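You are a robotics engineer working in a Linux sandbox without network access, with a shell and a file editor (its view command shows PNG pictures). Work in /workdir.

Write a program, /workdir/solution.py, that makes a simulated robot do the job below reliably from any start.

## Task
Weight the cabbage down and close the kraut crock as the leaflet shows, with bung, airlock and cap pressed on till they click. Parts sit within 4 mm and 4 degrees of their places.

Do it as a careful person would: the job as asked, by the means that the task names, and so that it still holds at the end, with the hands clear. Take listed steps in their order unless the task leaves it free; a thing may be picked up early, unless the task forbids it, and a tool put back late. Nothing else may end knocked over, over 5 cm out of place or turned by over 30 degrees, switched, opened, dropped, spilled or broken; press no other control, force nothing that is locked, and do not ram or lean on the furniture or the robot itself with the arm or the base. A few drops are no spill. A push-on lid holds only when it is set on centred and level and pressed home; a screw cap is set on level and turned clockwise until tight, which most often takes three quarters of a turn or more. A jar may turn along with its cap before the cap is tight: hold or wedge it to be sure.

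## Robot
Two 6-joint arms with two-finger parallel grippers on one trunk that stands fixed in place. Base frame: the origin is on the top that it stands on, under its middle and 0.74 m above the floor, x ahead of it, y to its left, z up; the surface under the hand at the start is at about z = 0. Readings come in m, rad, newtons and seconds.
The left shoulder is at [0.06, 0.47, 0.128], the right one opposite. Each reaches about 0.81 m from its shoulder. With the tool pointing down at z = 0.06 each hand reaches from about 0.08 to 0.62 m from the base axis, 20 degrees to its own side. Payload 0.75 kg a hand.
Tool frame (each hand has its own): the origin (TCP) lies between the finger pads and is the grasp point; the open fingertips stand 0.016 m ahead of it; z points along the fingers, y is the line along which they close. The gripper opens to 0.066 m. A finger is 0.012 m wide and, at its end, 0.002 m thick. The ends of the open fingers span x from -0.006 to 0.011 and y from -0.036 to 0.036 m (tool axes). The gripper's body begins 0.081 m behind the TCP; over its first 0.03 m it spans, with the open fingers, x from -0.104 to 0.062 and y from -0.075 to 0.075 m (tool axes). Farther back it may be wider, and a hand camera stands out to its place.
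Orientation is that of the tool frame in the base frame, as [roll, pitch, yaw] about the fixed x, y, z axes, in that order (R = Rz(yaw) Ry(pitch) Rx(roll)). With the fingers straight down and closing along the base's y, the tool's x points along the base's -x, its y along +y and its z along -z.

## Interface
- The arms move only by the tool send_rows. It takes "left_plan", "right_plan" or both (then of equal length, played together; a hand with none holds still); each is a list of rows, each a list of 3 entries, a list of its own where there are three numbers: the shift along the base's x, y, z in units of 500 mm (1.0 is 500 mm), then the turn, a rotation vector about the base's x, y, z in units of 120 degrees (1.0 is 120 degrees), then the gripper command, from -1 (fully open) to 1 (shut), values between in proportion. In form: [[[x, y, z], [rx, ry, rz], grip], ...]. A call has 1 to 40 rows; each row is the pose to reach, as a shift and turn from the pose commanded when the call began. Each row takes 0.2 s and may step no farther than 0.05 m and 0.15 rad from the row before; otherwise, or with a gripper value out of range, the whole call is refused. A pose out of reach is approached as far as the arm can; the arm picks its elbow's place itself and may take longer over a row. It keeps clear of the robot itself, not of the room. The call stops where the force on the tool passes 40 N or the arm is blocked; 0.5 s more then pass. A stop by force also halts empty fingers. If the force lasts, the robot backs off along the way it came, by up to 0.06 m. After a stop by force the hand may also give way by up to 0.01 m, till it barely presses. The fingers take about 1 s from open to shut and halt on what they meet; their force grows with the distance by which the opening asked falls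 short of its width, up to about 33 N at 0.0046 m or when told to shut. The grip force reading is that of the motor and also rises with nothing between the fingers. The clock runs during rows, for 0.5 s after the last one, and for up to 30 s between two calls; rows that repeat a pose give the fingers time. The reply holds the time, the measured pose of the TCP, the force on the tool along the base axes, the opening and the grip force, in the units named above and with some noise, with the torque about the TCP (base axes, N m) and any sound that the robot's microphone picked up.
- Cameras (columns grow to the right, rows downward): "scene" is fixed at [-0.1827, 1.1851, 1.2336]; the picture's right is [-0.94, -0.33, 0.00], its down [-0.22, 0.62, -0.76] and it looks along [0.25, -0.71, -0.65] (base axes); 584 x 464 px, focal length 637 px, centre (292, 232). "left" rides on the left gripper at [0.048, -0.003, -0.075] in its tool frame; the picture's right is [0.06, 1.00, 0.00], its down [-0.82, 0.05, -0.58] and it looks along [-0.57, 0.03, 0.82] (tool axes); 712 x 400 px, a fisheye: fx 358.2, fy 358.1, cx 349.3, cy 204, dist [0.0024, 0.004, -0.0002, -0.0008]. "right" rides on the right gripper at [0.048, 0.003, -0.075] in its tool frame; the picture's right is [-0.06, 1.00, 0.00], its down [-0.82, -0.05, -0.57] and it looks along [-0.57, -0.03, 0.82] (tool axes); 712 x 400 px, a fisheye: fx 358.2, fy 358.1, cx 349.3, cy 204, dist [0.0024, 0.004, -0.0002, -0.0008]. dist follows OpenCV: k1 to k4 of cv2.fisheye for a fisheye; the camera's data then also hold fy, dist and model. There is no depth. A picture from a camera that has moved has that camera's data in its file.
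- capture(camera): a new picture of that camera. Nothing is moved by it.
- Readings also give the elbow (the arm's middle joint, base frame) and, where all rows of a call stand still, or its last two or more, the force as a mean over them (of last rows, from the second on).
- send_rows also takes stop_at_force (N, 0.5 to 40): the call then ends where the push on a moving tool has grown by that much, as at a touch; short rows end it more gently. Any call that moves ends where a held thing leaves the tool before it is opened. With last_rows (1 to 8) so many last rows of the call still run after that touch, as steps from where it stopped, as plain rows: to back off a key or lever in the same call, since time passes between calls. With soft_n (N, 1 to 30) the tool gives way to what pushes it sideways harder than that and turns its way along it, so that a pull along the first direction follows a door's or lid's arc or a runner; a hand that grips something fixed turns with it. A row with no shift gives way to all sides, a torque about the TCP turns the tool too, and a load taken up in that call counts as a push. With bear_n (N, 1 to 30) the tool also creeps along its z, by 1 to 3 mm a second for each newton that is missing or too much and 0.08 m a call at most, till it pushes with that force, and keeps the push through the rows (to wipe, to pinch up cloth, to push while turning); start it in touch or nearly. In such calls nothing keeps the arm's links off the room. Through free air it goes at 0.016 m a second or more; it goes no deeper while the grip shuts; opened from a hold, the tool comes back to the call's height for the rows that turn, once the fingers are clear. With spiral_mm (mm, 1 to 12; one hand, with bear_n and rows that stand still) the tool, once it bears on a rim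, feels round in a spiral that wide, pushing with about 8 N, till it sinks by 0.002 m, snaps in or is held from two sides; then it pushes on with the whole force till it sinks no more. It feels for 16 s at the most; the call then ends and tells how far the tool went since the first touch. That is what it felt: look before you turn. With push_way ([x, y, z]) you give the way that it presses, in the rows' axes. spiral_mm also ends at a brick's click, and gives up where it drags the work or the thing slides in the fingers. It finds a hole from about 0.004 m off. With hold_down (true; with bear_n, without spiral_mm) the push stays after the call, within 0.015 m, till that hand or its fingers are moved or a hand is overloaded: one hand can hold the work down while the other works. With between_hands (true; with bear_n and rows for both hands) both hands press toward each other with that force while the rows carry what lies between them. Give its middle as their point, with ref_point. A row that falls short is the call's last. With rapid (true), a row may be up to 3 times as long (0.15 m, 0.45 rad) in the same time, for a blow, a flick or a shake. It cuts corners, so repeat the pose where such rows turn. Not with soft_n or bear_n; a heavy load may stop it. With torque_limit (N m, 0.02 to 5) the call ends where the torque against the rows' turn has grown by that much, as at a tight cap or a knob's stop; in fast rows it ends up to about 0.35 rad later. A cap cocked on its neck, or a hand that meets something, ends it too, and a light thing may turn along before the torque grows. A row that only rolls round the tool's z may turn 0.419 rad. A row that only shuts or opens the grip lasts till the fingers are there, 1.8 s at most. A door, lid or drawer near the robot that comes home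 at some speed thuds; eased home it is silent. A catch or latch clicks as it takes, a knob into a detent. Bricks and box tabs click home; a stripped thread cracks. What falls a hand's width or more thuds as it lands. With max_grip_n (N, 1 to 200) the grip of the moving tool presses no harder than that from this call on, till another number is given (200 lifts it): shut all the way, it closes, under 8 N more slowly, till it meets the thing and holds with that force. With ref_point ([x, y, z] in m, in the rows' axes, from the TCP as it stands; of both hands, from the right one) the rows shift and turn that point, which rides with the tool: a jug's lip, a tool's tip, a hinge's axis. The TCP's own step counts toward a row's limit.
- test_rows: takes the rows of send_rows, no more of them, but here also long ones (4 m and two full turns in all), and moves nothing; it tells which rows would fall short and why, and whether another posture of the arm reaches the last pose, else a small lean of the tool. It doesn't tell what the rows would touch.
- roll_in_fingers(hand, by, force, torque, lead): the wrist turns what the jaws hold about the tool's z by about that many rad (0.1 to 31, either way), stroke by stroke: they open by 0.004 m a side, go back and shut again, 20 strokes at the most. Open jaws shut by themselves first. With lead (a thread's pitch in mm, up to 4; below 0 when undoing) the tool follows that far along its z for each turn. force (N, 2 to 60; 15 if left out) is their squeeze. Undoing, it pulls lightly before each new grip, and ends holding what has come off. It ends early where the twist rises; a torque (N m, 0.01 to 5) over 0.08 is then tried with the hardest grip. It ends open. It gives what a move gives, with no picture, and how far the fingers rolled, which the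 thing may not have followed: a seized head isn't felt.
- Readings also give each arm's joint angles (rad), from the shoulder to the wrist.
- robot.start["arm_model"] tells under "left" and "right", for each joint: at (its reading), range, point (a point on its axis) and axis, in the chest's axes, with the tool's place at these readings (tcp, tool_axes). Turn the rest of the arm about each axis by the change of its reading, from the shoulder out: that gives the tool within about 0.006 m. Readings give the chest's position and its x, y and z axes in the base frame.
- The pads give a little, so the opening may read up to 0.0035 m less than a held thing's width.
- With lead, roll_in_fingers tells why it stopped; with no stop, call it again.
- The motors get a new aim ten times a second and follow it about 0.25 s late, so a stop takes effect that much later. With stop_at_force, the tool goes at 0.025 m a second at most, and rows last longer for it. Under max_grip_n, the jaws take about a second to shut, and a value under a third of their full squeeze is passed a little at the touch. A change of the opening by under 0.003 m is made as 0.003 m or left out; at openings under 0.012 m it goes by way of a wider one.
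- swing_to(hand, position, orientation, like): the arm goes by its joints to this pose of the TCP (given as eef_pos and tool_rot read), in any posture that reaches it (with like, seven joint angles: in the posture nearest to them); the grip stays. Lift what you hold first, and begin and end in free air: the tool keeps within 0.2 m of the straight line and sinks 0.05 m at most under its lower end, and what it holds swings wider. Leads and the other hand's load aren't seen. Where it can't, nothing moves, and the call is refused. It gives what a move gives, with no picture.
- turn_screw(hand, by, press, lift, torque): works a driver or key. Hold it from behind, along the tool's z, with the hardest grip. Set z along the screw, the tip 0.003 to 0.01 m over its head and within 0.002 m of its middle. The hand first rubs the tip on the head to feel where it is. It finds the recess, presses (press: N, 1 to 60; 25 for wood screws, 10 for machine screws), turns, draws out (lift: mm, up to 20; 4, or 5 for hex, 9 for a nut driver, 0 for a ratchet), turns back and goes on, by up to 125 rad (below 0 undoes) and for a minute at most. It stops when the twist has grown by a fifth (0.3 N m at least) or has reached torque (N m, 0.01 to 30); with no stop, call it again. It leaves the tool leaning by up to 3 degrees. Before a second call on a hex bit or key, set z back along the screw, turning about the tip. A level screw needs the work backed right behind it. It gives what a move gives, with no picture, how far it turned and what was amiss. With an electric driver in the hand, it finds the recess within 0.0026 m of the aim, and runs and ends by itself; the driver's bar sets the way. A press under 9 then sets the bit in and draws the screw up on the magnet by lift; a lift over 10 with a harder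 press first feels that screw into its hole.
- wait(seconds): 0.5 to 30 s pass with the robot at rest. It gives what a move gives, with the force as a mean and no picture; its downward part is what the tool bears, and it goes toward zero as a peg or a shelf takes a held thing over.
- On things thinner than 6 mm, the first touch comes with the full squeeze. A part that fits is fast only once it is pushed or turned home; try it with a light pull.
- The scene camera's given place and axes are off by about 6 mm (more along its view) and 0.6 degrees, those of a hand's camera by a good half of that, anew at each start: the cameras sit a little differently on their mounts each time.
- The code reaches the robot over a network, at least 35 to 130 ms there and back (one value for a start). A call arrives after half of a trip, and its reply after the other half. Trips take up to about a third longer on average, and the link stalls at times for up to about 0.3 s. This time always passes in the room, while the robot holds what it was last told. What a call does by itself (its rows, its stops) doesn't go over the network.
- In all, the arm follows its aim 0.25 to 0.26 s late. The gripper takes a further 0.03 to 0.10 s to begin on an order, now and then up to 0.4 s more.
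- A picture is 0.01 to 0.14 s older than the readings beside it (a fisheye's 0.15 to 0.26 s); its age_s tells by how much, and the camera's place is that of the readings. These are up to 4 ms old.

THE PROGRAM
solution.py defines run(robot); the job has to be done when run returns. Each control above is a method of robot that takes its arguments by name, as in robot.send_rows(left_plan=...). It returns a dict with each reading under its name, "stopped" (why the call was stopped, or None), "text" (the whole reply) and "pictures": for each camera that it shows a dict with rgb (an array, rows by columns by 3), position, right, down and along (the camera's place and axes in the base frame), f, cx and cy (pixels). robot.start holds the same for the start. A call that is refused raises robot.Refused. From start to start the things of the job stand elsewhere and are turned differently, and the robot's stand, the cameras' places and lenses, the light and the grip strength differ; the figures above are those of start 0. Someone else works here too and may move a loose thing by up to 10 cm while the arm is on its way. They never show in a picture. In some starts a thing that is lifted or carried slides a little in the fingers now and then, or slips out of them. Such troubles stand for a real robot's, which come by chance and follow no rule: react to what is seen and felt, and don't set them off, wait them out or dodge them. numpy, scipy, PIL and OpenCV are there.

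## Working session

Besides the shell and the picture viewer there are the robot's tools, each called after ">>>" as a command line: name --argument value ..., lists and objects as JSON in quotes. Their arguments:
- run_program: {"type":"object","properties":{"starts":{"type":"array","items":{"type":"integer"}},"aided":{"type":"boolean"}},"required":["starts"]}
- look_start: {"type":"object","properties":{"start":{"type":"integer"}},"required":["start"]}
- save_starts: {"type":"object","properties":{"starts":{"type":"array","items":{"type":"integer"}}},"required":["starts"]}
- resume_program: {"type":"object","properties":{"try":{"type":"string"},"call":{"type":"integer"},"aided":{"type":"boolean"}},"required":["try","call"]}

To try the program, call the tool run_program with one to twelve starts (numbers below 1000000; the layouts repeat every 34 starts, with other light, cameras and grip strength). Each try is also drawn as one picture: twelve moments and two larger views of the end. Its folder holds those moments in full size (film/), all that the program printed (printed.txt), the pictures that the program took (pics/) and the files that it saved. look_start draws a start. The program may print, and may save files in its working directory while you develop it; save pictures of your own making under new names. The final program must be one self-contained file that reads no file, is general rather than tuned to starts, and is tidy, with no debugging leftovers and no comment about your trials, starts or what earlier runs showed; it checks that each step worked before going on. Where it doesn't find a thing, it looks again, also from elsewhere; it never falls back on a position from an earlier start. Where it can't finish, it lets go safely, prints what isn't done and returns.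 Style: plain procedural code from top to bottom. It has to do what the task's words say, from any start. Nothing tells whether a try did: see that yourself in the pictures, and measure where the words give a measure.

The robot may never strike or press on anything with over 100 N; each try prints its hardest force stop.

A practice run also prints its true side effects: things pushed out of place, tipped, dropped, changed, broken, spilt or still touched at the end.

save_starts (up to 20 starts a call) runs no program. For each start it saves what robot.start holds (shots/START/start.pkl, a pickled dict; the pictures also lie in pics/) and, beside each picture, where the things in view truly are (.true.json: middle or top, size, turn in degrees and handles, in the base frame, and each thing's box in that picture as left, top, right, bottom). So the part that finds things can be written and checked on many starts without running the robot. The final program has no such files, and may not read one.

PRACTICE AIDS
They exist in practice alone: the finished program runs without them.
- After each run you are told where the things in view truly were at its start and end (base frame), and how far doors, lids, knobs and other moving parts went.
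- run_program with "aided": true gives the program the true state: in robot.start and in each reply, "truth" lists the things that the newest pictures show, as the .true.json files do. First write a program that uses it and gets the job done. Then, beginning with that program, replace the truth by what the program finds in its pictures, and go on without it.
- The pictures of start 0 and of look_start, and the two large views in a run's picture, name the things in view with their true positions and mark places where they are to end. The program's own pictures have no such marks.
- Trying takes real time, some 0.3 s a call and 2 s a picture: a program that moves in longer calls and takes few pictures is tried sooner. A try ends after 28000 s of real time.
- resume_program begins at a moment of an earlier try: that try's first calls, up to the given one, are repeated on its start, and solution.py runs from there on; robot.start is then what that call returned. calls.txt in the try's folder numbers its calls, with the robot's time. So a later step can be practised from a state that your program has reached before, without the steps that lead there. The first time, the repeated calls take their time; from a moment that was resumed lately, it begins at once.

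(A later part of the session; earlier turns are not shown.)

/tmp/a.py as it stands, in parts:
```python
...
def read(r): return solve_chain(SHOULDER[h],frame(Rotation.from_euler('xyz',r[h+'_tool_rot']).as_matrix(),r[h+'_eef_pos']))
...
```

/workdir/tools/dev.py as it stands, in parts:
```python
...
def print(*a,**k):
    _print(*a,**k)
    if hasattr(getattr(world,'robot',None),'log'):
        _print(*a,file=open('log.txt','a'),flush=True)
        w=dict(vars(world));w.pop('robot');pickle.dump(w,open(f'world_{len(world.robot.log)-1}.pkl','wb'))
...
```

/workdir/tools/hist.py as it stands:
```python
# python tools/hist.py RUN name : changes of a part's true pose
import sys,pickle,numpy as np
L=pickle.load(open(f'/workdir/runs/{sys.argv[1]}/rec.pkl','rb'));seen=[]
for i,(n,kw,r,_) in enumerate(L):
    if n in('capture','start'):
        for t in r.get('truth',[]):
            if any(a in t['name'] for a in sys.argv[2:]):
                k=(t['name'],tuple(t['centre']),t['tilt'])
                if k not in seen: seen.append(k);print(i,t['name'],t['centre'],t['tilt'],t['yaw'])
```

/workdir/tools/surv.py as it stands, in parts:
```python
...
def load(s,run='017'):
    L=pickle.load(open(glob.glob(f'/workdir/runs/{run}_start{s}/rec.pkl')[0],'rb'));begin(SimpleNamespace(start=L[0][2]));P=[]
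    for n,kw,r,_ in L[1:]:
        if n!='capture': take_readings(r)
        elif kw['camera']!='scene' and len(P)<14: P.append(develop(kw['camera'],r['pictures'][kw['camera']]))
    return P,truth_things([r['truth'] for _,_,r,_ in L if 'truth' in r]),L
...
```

```bash
cd /workdir; for d in runs/025_*; do echo $d; grep "INJECT\|^Placing\|seated?" $d/log.txt | cut -c1-120 | sed 's/Placing the [a-z 12]*: //; s/the left arm was stopped: stopped in//' | uniq -c | awk '{$1=($1>1?$1"x":""); printf "%s |", $0} END {print ""}'; done | cut -c1-1100; python tools/hist.py 025_start244 weight; python tools/hist.py 025_start248 weight | tail -3;python tools/hist.py 025_start242 weight gasket| tail -5;python tools/hist.py 025_start250 follower| tail -2; python tools/hist.py 025_start301 weight | tail -9
```

```text
runs/025_start241
 [77 442s] INJECT drop follower travel [250.8 61.1 175.6] [-27.4 58.2] | injected drop. | [144 573s] seated? follower 2 [ 0.7 0.1 -0.1] 0.3409 | the weight 1 is not where it was. | [187 733s] INJECT drop weight 1 travel [412. 94.2 160.2] [134. 91.4] | injected drop. | [250 957s] seated? weight 1 2 [-0.5 1.7 -1. ] 1.154 | [266 996s] INJECT drop weight 2 travel [281.7 103.2 176.9] [ 3.6 100.9] | injected drop. | [327 1141s] seated? weight 2 2 [ 0.1 -0.9 0.2] 0.6913 | the gasket is not where it was. | [366 1267s] INJECT drop gasket travel [376.4 169.9 165.9] [ 98.3 167.6] | injected drop. | [420 1395s] seated? gasket 2 [-0.5 -0.2 0.1] 0.1768 | [453 1459s] seated? lid 2 [-0.7 -1.4 0.3] 0.4801 |
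runs/025_start242
 [105 509s] seated? follower 2 [-0.3 0.4 -0.4] 0.0163 | row 5 (left hand): the held thing left the tool; the commande | [176 711s] seated? weight 1 2 [-1. 1.5 -2.3] 2.0857 | the weight 2 is not where it was. | the weight 2 is nowhere to be seen. | [301 1291s] seated? weight 2 3 [-1.1 1.1 -0.1] 0.7992 | [316 1331s] INJECT drop gasket travel [312.9 27.2 177. ] [94.7 89.6] | injected drop. |9x the gasket is nowhere to be seen. |
runs/025_start243
 [105 535s] seated? follower 2 [ 0.5 -1. -0.4] 0.126 | [118 568s] INJECT drop weight 1 climb [389.9 186.5 143.5] [154.1 331.6] | injected drop. | [180 713s] seated? weight 1 2 [-1.1 0.7 -1. ] 1.3813 | [223 790s] seated? weight 2 2 [-0.8 1.1 -0.4] 1.1399 | [254 934s] seated? gasket 2 [ 0.8 -1. -0.2] 0.127 | [281 980s] seated? lid 2 [-0.6 -0.6 0.3] 0.5307 |
runs/025_start244
 [77 473s] INJECT drop follower travel [249.9 95.7 175.4] [-27. 57.3] | injected drop. | [175 863s] seated? follower 2 [ 1.5 -2.4 -0. ] 0.2301 | [190 914s] INJECT drop weight 1 travel [533.3 273.5 154.1] [257.1 234. ] | injected drop. | row 25 (left hand): the held thing left the tool; the command | the weight 1 is not where it was. | the weight 1 is nowhere to be seen. | the weight 1 is not where it was. |3x the weight 1 is nowhere to be seen. |2x no way to grip the weight 1 is free. |
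runs/025_start245
 [73 434s] INJECT drop follower travel [231. 25.3 164.6] [-15. 35.9] | injected drop. | [135 575s] seated? follower 2 [-0.1 -0.2 -0.7] 0.078 | [151 622s] INJECT drop weight 1 hover [245.7 -10.4 134.5] [-0.3 0.4] | injected drop. | [217 778s] seated? weight 1 2 [ 0.1 -0. -0.6] 0.3707 | [252 854s] seated? weight 2 2 [-0.9 0.2 -0.4] 1.7514 | [263 888s] INJECT drop gasket climb [446.4 191.4 111.2] [200. 202.4] | injected drop. | [315 1007s] seated? gasket 2 [-0.2 0.4 -0.1] 0.0626 | [347 1068s] seated? lid 2 [ 0. -0.5 0.1] 0.1168 |
runs/025_start246
 [74 437s] INJECT drop follower travel [257. -6.2 142.6] [-2.6 5.6] | injected drop. | [140 574s] seated? follower 2 [ 0.8 -0.1 -0.1] 0.3468 | [176 650s] seated? weight 1 2 [-0.3 0.2 0.4] 1.8211 | [192 687s] INJECT drop weight 2 travel [237.8 35.9 171.4] [-21.7 47.8] | injected drop. | [293 1062s] seated? weight 2 2 [ 0.2 -0.5 -0.6] 1.0117 | [321 1133s] seated? gasket 2 [0.1 0.4 0.2] 0.2737 | [352 1203s] seated? lid 2 [-1.4 -0. 0.4] 0.7929 |
runs/025_start247
 [103 495s] seated? follower 2 [ 0.2 -0.1 -0.2] 0.1895 | [141 556s] seated? weight 1 2 [ 0.3 -0.1 -1.6] 2.0664 | row 6 (left hand): the held thing left the tool; the commande | [215 765s] seated? weight 2 2 [ 0.4 -0.7 0. ] 0.9745 | [241 840s] seated? gasket 2 [0.5 0.2 0.2] 0.1026 | [275 942s] seated? lid 2 [ 0.2 -0.2 0.2] 0.5191 |
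runs/025_start248
 [74 459s] INJECT drop follower hover [208.9 26. 130.6] [-0.7 -0.2] | injected drop. | [141 608s] seated? follower 2 [ 0.2 -0.5 -0.1] 0.3294 | [158 657s] INJECT drop weight 1 hover [208.4 26.4 130.8] [-1. -0.] | injected drop. | [240 946s] seated? weight 1 2 [-0.4 1. -0.5] 0.8984 | [256 982s] INJECT drop weight 2 travel [204.2 45.7 150.8] [-5.4 19.7] | injected drop. |9x the weight 2 is nowhere to be seen. |
runs/025_start249
 [101 471s] seated? follower 2 [-0.7 1.4 -0.4] 0.1117 | [137 532s] seated? weight 1 2 [-1.5 0.7 -1.3] 0.9436 | [173 592s] seated? weight 2 2 [-0.1 1. -0.6] 1.1706 | row 9 (left hand): the held thing left the tool; the commanded | [234 765s] seated? gasket 2 [-0.1 0.6 0. ] 0.166 | [265 838s] seated? lid 2 [-0.6 -0.1 -0.2] 0.3488 |
runs/025_start250
 [110 592s] INJECT drop follower travel [205.1 117.3 166.7] [-47.3 118.7] | injected drop. |9x the follower is nowhere to be seen. |
runs/025_start251
 [105 502s] seated? follower 2 [-0.2 0.1 -0.8] 0.1607 | [146 572s] seated? weight 1 2 [-0.3 -0.1 -0.7] 0.4504 | [189 647s] seated? weight 2 2 [-0.1 1.4 -1. ] 0.7057 | [205 697s] INJECT drop gasket travel [219. 87.6 191. ] [-40.7 86.2] | injected drop. | [259 840s] seated? gasket 2 [-0. 0.4 0.1] 0.1597 | [290 919s] seated? lid 2 [-0.1 -0.5 0. ] 0.2774 |
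runs/025_start301
 [79 475s] INJECT drop follower hover [273.3 -48.3 131.8] [0.9 1. ] | injected drop. | [159 687s] seated? follower 2 [ 0.5 -0.6 -0.4] 0.2254 | [172 721s] INJECT drop weight 1 climb [394.8 332.5 135. ] [122.7 381.9] | injected drop. | [235 858s] seated? weight 1 2 [-0.9 0.2 -0.1] 0.2562 | [275 968s] INJECT drop weight 2 travel [272.4 -50.5 133.5] [ 0.2 -1.1] | injected drop. | the weight 2 is nowhere to be seen. | the right arm was stopped: stopped in row 8 (right hand): the held thing left the tool; the comman | the weight 2 is not where it was. | [447 1579s] seated? weight 2 2 [-0.1 0.5 -0.7] 1.4821 | [464 1617s] INJECT drop gasket travel [297.2 -29.4 157.8] [25. 20.] | injected drop. | [514 1730s] seated? gasket 2 [ 0.2 -0.1 -0. ] 0.1904 | [544 1783s] seated? lid 2 [ 0.3 -0.2 0.1] 0.412 |
0 half weight [0.325, 0.37, 0.017] 0 -47.0
0 half weight [0.543, 0.406, 0.017] 0 101.0
189 half weight [0.542, 0.405, 0.169] 0 101.0
203 half weight [0.502, 0.262, 0.017] 0 101.0
228 half weight [0.5, 0.263, 0.167] 1 101.0
243 half weight [0.254, 0.049, 0.1] 137 -134.0
254 half weight [0.245, 0.393, 0.172] 0 -3.0
270 half weight [0.196, 0.0, 0.107] 82 163.0
270 half weight [0.216, 0.056, 0.093] 0 -15.0
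267 half weight [0.54, 0.331, 0.167] 2 -9.0
271 half weight [0.237, -0.041, 0.148] 1 -46.0
292 half weight [0.236, -0.04, 0.094] 0 -46.0
315 rubber gasket [0.436, 0.11, 0.156] 0 -84.0
329 rubber gasket [0.283, -0.003, 0.071] 79 -100.0
109 wooden follower [0.187, 0.157, 0.175] 0 -178.0
123 wooden follower [0.202, 0.101, 0.062] 65 -94.0
249 half weight [0.131, 0.1, 0.045] 1 30.0
257 half weight [0.132, 0.099, 0.017] 0 30.0
274 half weight [0.126, 0.059, 0.166] 1 30.0
289 half weight [0.261, -0.081, 0.094] 0 164.0
375 half weight [0.26, -0.082, 0.094] 0 164.0
421 half weight [0.259, -0.081, 0.168] 1 164.0
424 half weight [0.264, -0.081, 0.148] 1 165.0
446 half weight [0.263, -0.08, 0.094] 0 166.0
500 half weight [0.278, -0.023, 0.093] 0 -15.0
```

```bash
cd /workdir && cat tools/mont.py; ls runs/025_start244/film | head -20; ls runs/025_start244/pics | wc -l; ls runs/025_start244/pics | tail -4
```

```text
import sys,cv2,numpy as np,argparse
a=argparse.ArgumentParser();a.add_argument('f',nargs='+');a.add_argument('-o',default='view/m.jpg');a.add_argument('-c',type=int,default=2);a.add_argument('-s',type=float,default=1);a.add_argument('-r',action='store_true');a.add_argument('-k',default=None)
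a=a.parse_args()
ims=[]
for f in a.f:
    im=cv2.imread(f)
    if a.k:
        x0,y0,x1,y1=map(int,a.k.split(','));im=im[y0:y1,x0:x1]
    if a.r: im=im[::-1,::-1]
    im=cv2.resize(im,None,fx=a.s,fy=a.s,interpolation=cv2.INTER_CUBIC if a.s>1 else cv2.INTER_AREA)
    cv2.putText(im,f.split('/')[-1][:-4],(4,14),0,.5,(255,255,0),1); ims.append(im)
H=max(i.shape[0] for i in ims);W=max(i.shape[1] for i in ims)
ims=[cv2.copyMakeBorder(i,0,H-i.shape[0],0,W-i.shape[1],0) for i in ims]
while len(ims)%a.c: ims.append(ims[0]*0)
cv2.imwrite(a.o,np.vstack([np.hstack(ims[i:i+a.c]) for i in range(0,len(ims),a.c)]),[1,93])
00_0s.png
01_44s.png
02_127s.png
03_211s.png
04_297s.png
05_523s.png
06_732s.png
07_1144s.png
08_1382s.png
09_1625s.png
10_2028s.png
11_2342s.png
390
633_left.json
633_left.png
636_left.json
636_left.png
```

```bash
cd /workdir && cat > tools/slips.py <<'EOF'
import sys,glob,pickle,numpy as np
for d in sorted(sum([glob.glob(f'/workdir/runs/{a}_*') for a in sys.argv[1:]],[])):
    txt=open(d+'/printed.txt').read()
    if 'left the tool' not in txt and 'not in the fingers' not in txt: continue
    L=pickle.load(open(d+'/rec.pkl','rb'));g={};crock=None
    for i,(n,kw,r,_) in enumerate(L):
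        for t in r.get('truth',[]):
            if t['name']=='kraut crock': crock=np.array(t['centre'])
        if 'left_eef_pos' not in r: continue
        for h in('left','right'):
            p=np.array(r[h+'_eef_pos']);ends='left the tool' in str(r.get('stopped')) and h+' hand' in str(r.get('stopped'))
            if ends and h in g:
                print(d.split('/')[-1],i,h,'after %.1fs'%(r['time']-g[h][0]),'moved',((p-g[h][1])*1e3).round(),'crock dist %.0f'%(1e3*np.hypot(*(p-crock)[:2])),'t=%.0f'%r['time'],r['stopped'][:18])
            if r[h+'_grasp_force']>10 and r[h+'_width']>.003: g.setdefault(h,(r['time'],p))
            else: g.pop(h,None)
EOF
python tools/slips.py 018 019 020 021 023 024 025; python tools/mont.py runs/025_start24{2,4,8}/film/11_*.png runs/025_start250/film/11_*.png -c 2 -s 0.8 -o view/m.jpg
```

```text
018_start103 140 left after 4.1s moved [-5.  1. 56.] crock dist 458 t=357 stopped in row 4 (Traceback (most recent call last):
  File "/workdir/tools/slips.py", line 5, in <module>
    L=pickle.load(open(d+'/rec.pkl','rb'));g={};crock=None
                  ~~~~^^^^^^^^^^^^^^^^^^^
FileNotFoundError: [Errno 2] No such file or directory: '/workdir/runs/019_start108/rec.pkl'
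```

View /workdir/view/m.jpg

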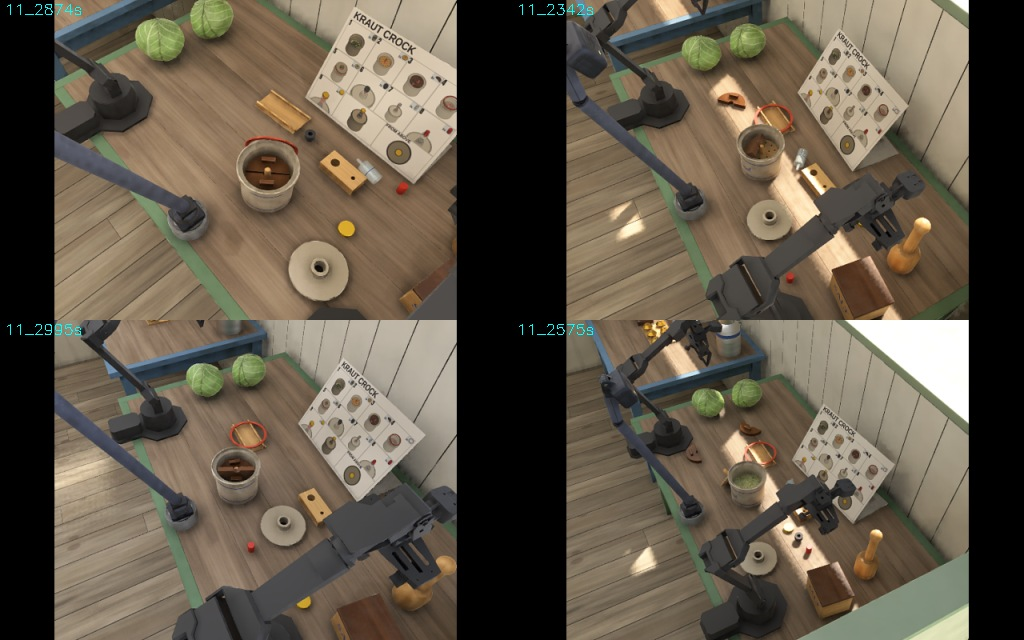

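```bash
cd /workdir && ls && wc -l src/*.py && cat tools/build.py && cat tools/dev.py
```

```text
exp
old
pics
runs
shots
solution.py
src
start0
tools
view
  192 src/10_geometry.py
  104 src/20_things.py
  183 src/30_hand.py
  235 src/35_vision.py
  230 src/40_motion.py
   80 src/45_cameras.py
  258 src/50_find.py
   68 src/60_grips.py
  157 src/70_handling.py
  297 src/80_job.py
 1804 total
import glob,sys
src=''.join(open(f).read() for f in sorted(glob.glob('/workdir/src/*.py')))
if len(sys.argv)>1: src+='\n\n'+open('/workdir/tools/dev.py').read()+'\n'+open(sys.argv[1]).read()
open('/workdir/solution.py','w').write(src)
"""dev helpers appended to the sources"""
import pickle,os
KIND={'kraut crock':'crock','wooden follower':'follower','half weight':'weight','rubber gasket':'gasket','crock lid':'lid','rubber bung':'bung','red float':'float','airlock cap':'cap','airlock':'airlock','drying block':'block','pickling salt box':'salt box','kraut tamper':'tamper','cabbage':'cabbage','leaflet':'leaflet','ring rest':'rest'}
def truth_pose(t):
    k=KIND[t['name']];c=np.array(t['centre']);R=turn(Z,t['yaw']*DEG)
    if k=='airlock' and t['tilt']>45:
        z=-R[:,0];return frame(np.array([np.cross(Z,z),Z,z]).T,c-z*0.041)
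    if k=='weight': return frame(R,[*(c-R@[0,0.030,0])[:2],t['foot_top_z'][0]])
    return frame(R,[c[0],c[1],t['foot_top_z'][0]])
def truth_things(lists):
    seen={}
    for L in lists:
        for t in L:
            if t['name'] in KIND: seen[(t['name'],tuple(np.round(t['centre'],2)))]=t
    out={}
    for t in seen.values():
        k=KIND[t['name']];T=truth_pose(t)
        if any(kk==k and norm(TT[:3,3]-T[:3,3])<0.02 for kk,TT in out.values()): continue
        n=k if k not in('weight','cabbage') else k+str(1+sum(kk==k for kk,_ in out.values()));out[n]=(k,T)
    return out
class Rec:
    def __init__(s,robot): s.r=robot;s.start=robot.start;s.Refused=robot.Refused;s.log=[('start',{},robot.start,None)]
    def __getattr__(s,n):
        def f(**kw):
            r=getattr(s.r,n)(**kw);s.log.append((n,kw,r,{h:(getattr(a,'aim',None),a.offsets.value.copy()) for h,a in world.arms.items()}));return r
        return f
    def save(s): pickle.dump(s.log,open('rec.pkl','wb'))
import time as _time
T0=_time.time()
def note(*a):
    if hasattr(world.robot,'log'): _print(f'[{len(world.robot.log)-1} {_time.time()-T0:.0f}s]',*[np.round(x,1) if isinstance(x,np.ndarray) else round(x,4) if isinstance(x,float) else x for x in a],flush=True,file=open('log.txt','a'))
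_print=print
def print(*a,**k):
    _print(*a,**k)
    if hasattr(getattr(world,'robot',None),'log'):
        _print(*a,file=open('log.txt','a'),flush=True)
        w=dict(vars(world));w.pop('robot');pickle.dump(w,open(f'world_{len(world.robot.log)-1}.pkl','wb'))
np.set_printoptions(suppress=True,linewidth=200)
def truth_now(robot,kinds=None):
    r=[r for _,_,r,_ in robot.log if 'truth' in r][-1];return r['truth']
def aided_survey(robot):
    tr=[robot.start['truth']]
    for h,s in(('left',1),('right',-1)):
        resume(h);q=joints(h).copy();q[1:]=REST[1:];sweep(h,[joints(h),q]);tr.append(robot.capture(camera=h)['truth'])
        sweep(h,[joints(h),REST]);p=look(h);tr.append(truth_now(robot))
        f=SimpleNamespace(name='fingers',kind='fingers',shape=fingers_shape(world.arms[h].width),site=site(np.eye(4),spread(1e-4,0.05),h))
        print('fingers',accept(sight(p,f)))
    tr.append(robot.capture(camera='scene')['truth'])
    for h,s in(('left',-1),('right',1)):
        sweep(h,[joints(h),REST+(s*0.8,0,0,0,-0.3,0)]);tr.append(robot.capture(camera=h)['truth']);sweep(h,[joints(h),REST])
    for n,(k,T) in truth_things(tr).items():
        add_thing(n,k,T,spread([.003,.003,.0003],[.1,.1,1]) if k!='airlock' else spread([.003,.003,.0005],[1,1,2]))
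    T=world.things
    if 'rest' not in T: add_thing('rest','rest',frame(pose_of(T['gasket'])[:3,:3],pose_of(T['gasket'])[:3,3]*(1,1,0)))
    print(list(world.things))
_accept=accept
def accept(s):
    g=_accept(s)
    if s is not None and VERB[0]: print('      ',s.hand,[t.name for t in world.things.values() if t.site is s.site],f'q{s.quality:.2f} s{s.surprise:.0f} v{s.share:.2f}',g)
    return g
VERB=[0]
def compare(robot,name):
    if not any('truth' in r for _,_,r,_ in robot.log[-3:]): return
    t=world.things[name];P=pose_of(t);c=[x for x in truth_now(robot) if KIND.get(x['name'])==t.kind]
    if c:
        x=min(c,key=lambda x:norm(np.array(x['centre'])-P[:3,3]));note('   TRUTH',name,x['centre'],x['foot_top_z'],'tilt',x['tilt'],'yaw',x['yaw'],'| est',np.round(P[:3,3]*1e3,1),'tilt',round(angle_between(P[:3,2],Z)/DEG,1))

_follow=follow;TRACK=[0]
def follow(hand,postures,push=None):
    a=tool(hand);r=_follow(hand,postures,push);arm=world.arms[hand]
    if TRACK[0]:
        G=tool_at(hand,postures[-1]);note('         trk',hand[0],len(postures),'move',step_to(a,G)[:3]*1e3,'miss',step_to(G,tool(hand))*1e3,'q',(joints(hand)-postures[-1])*1e3,'bias',arm.bias*1e3,'F',arm.force)
    return r

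def aided_refind(robot,t):
    for h in HANDS:
        tr=[x for x in robot.capture(camera=h)['truth'] if KIND.get(x['name'])==t.kind]
        if tr:
            x=min(tr,key=lambda x:norm(np.array(x['centre'])-pose_of(t)[:3,3]));print('REFOUND',x);resite(t,truth_pose(x),spread(.002,1));return
```

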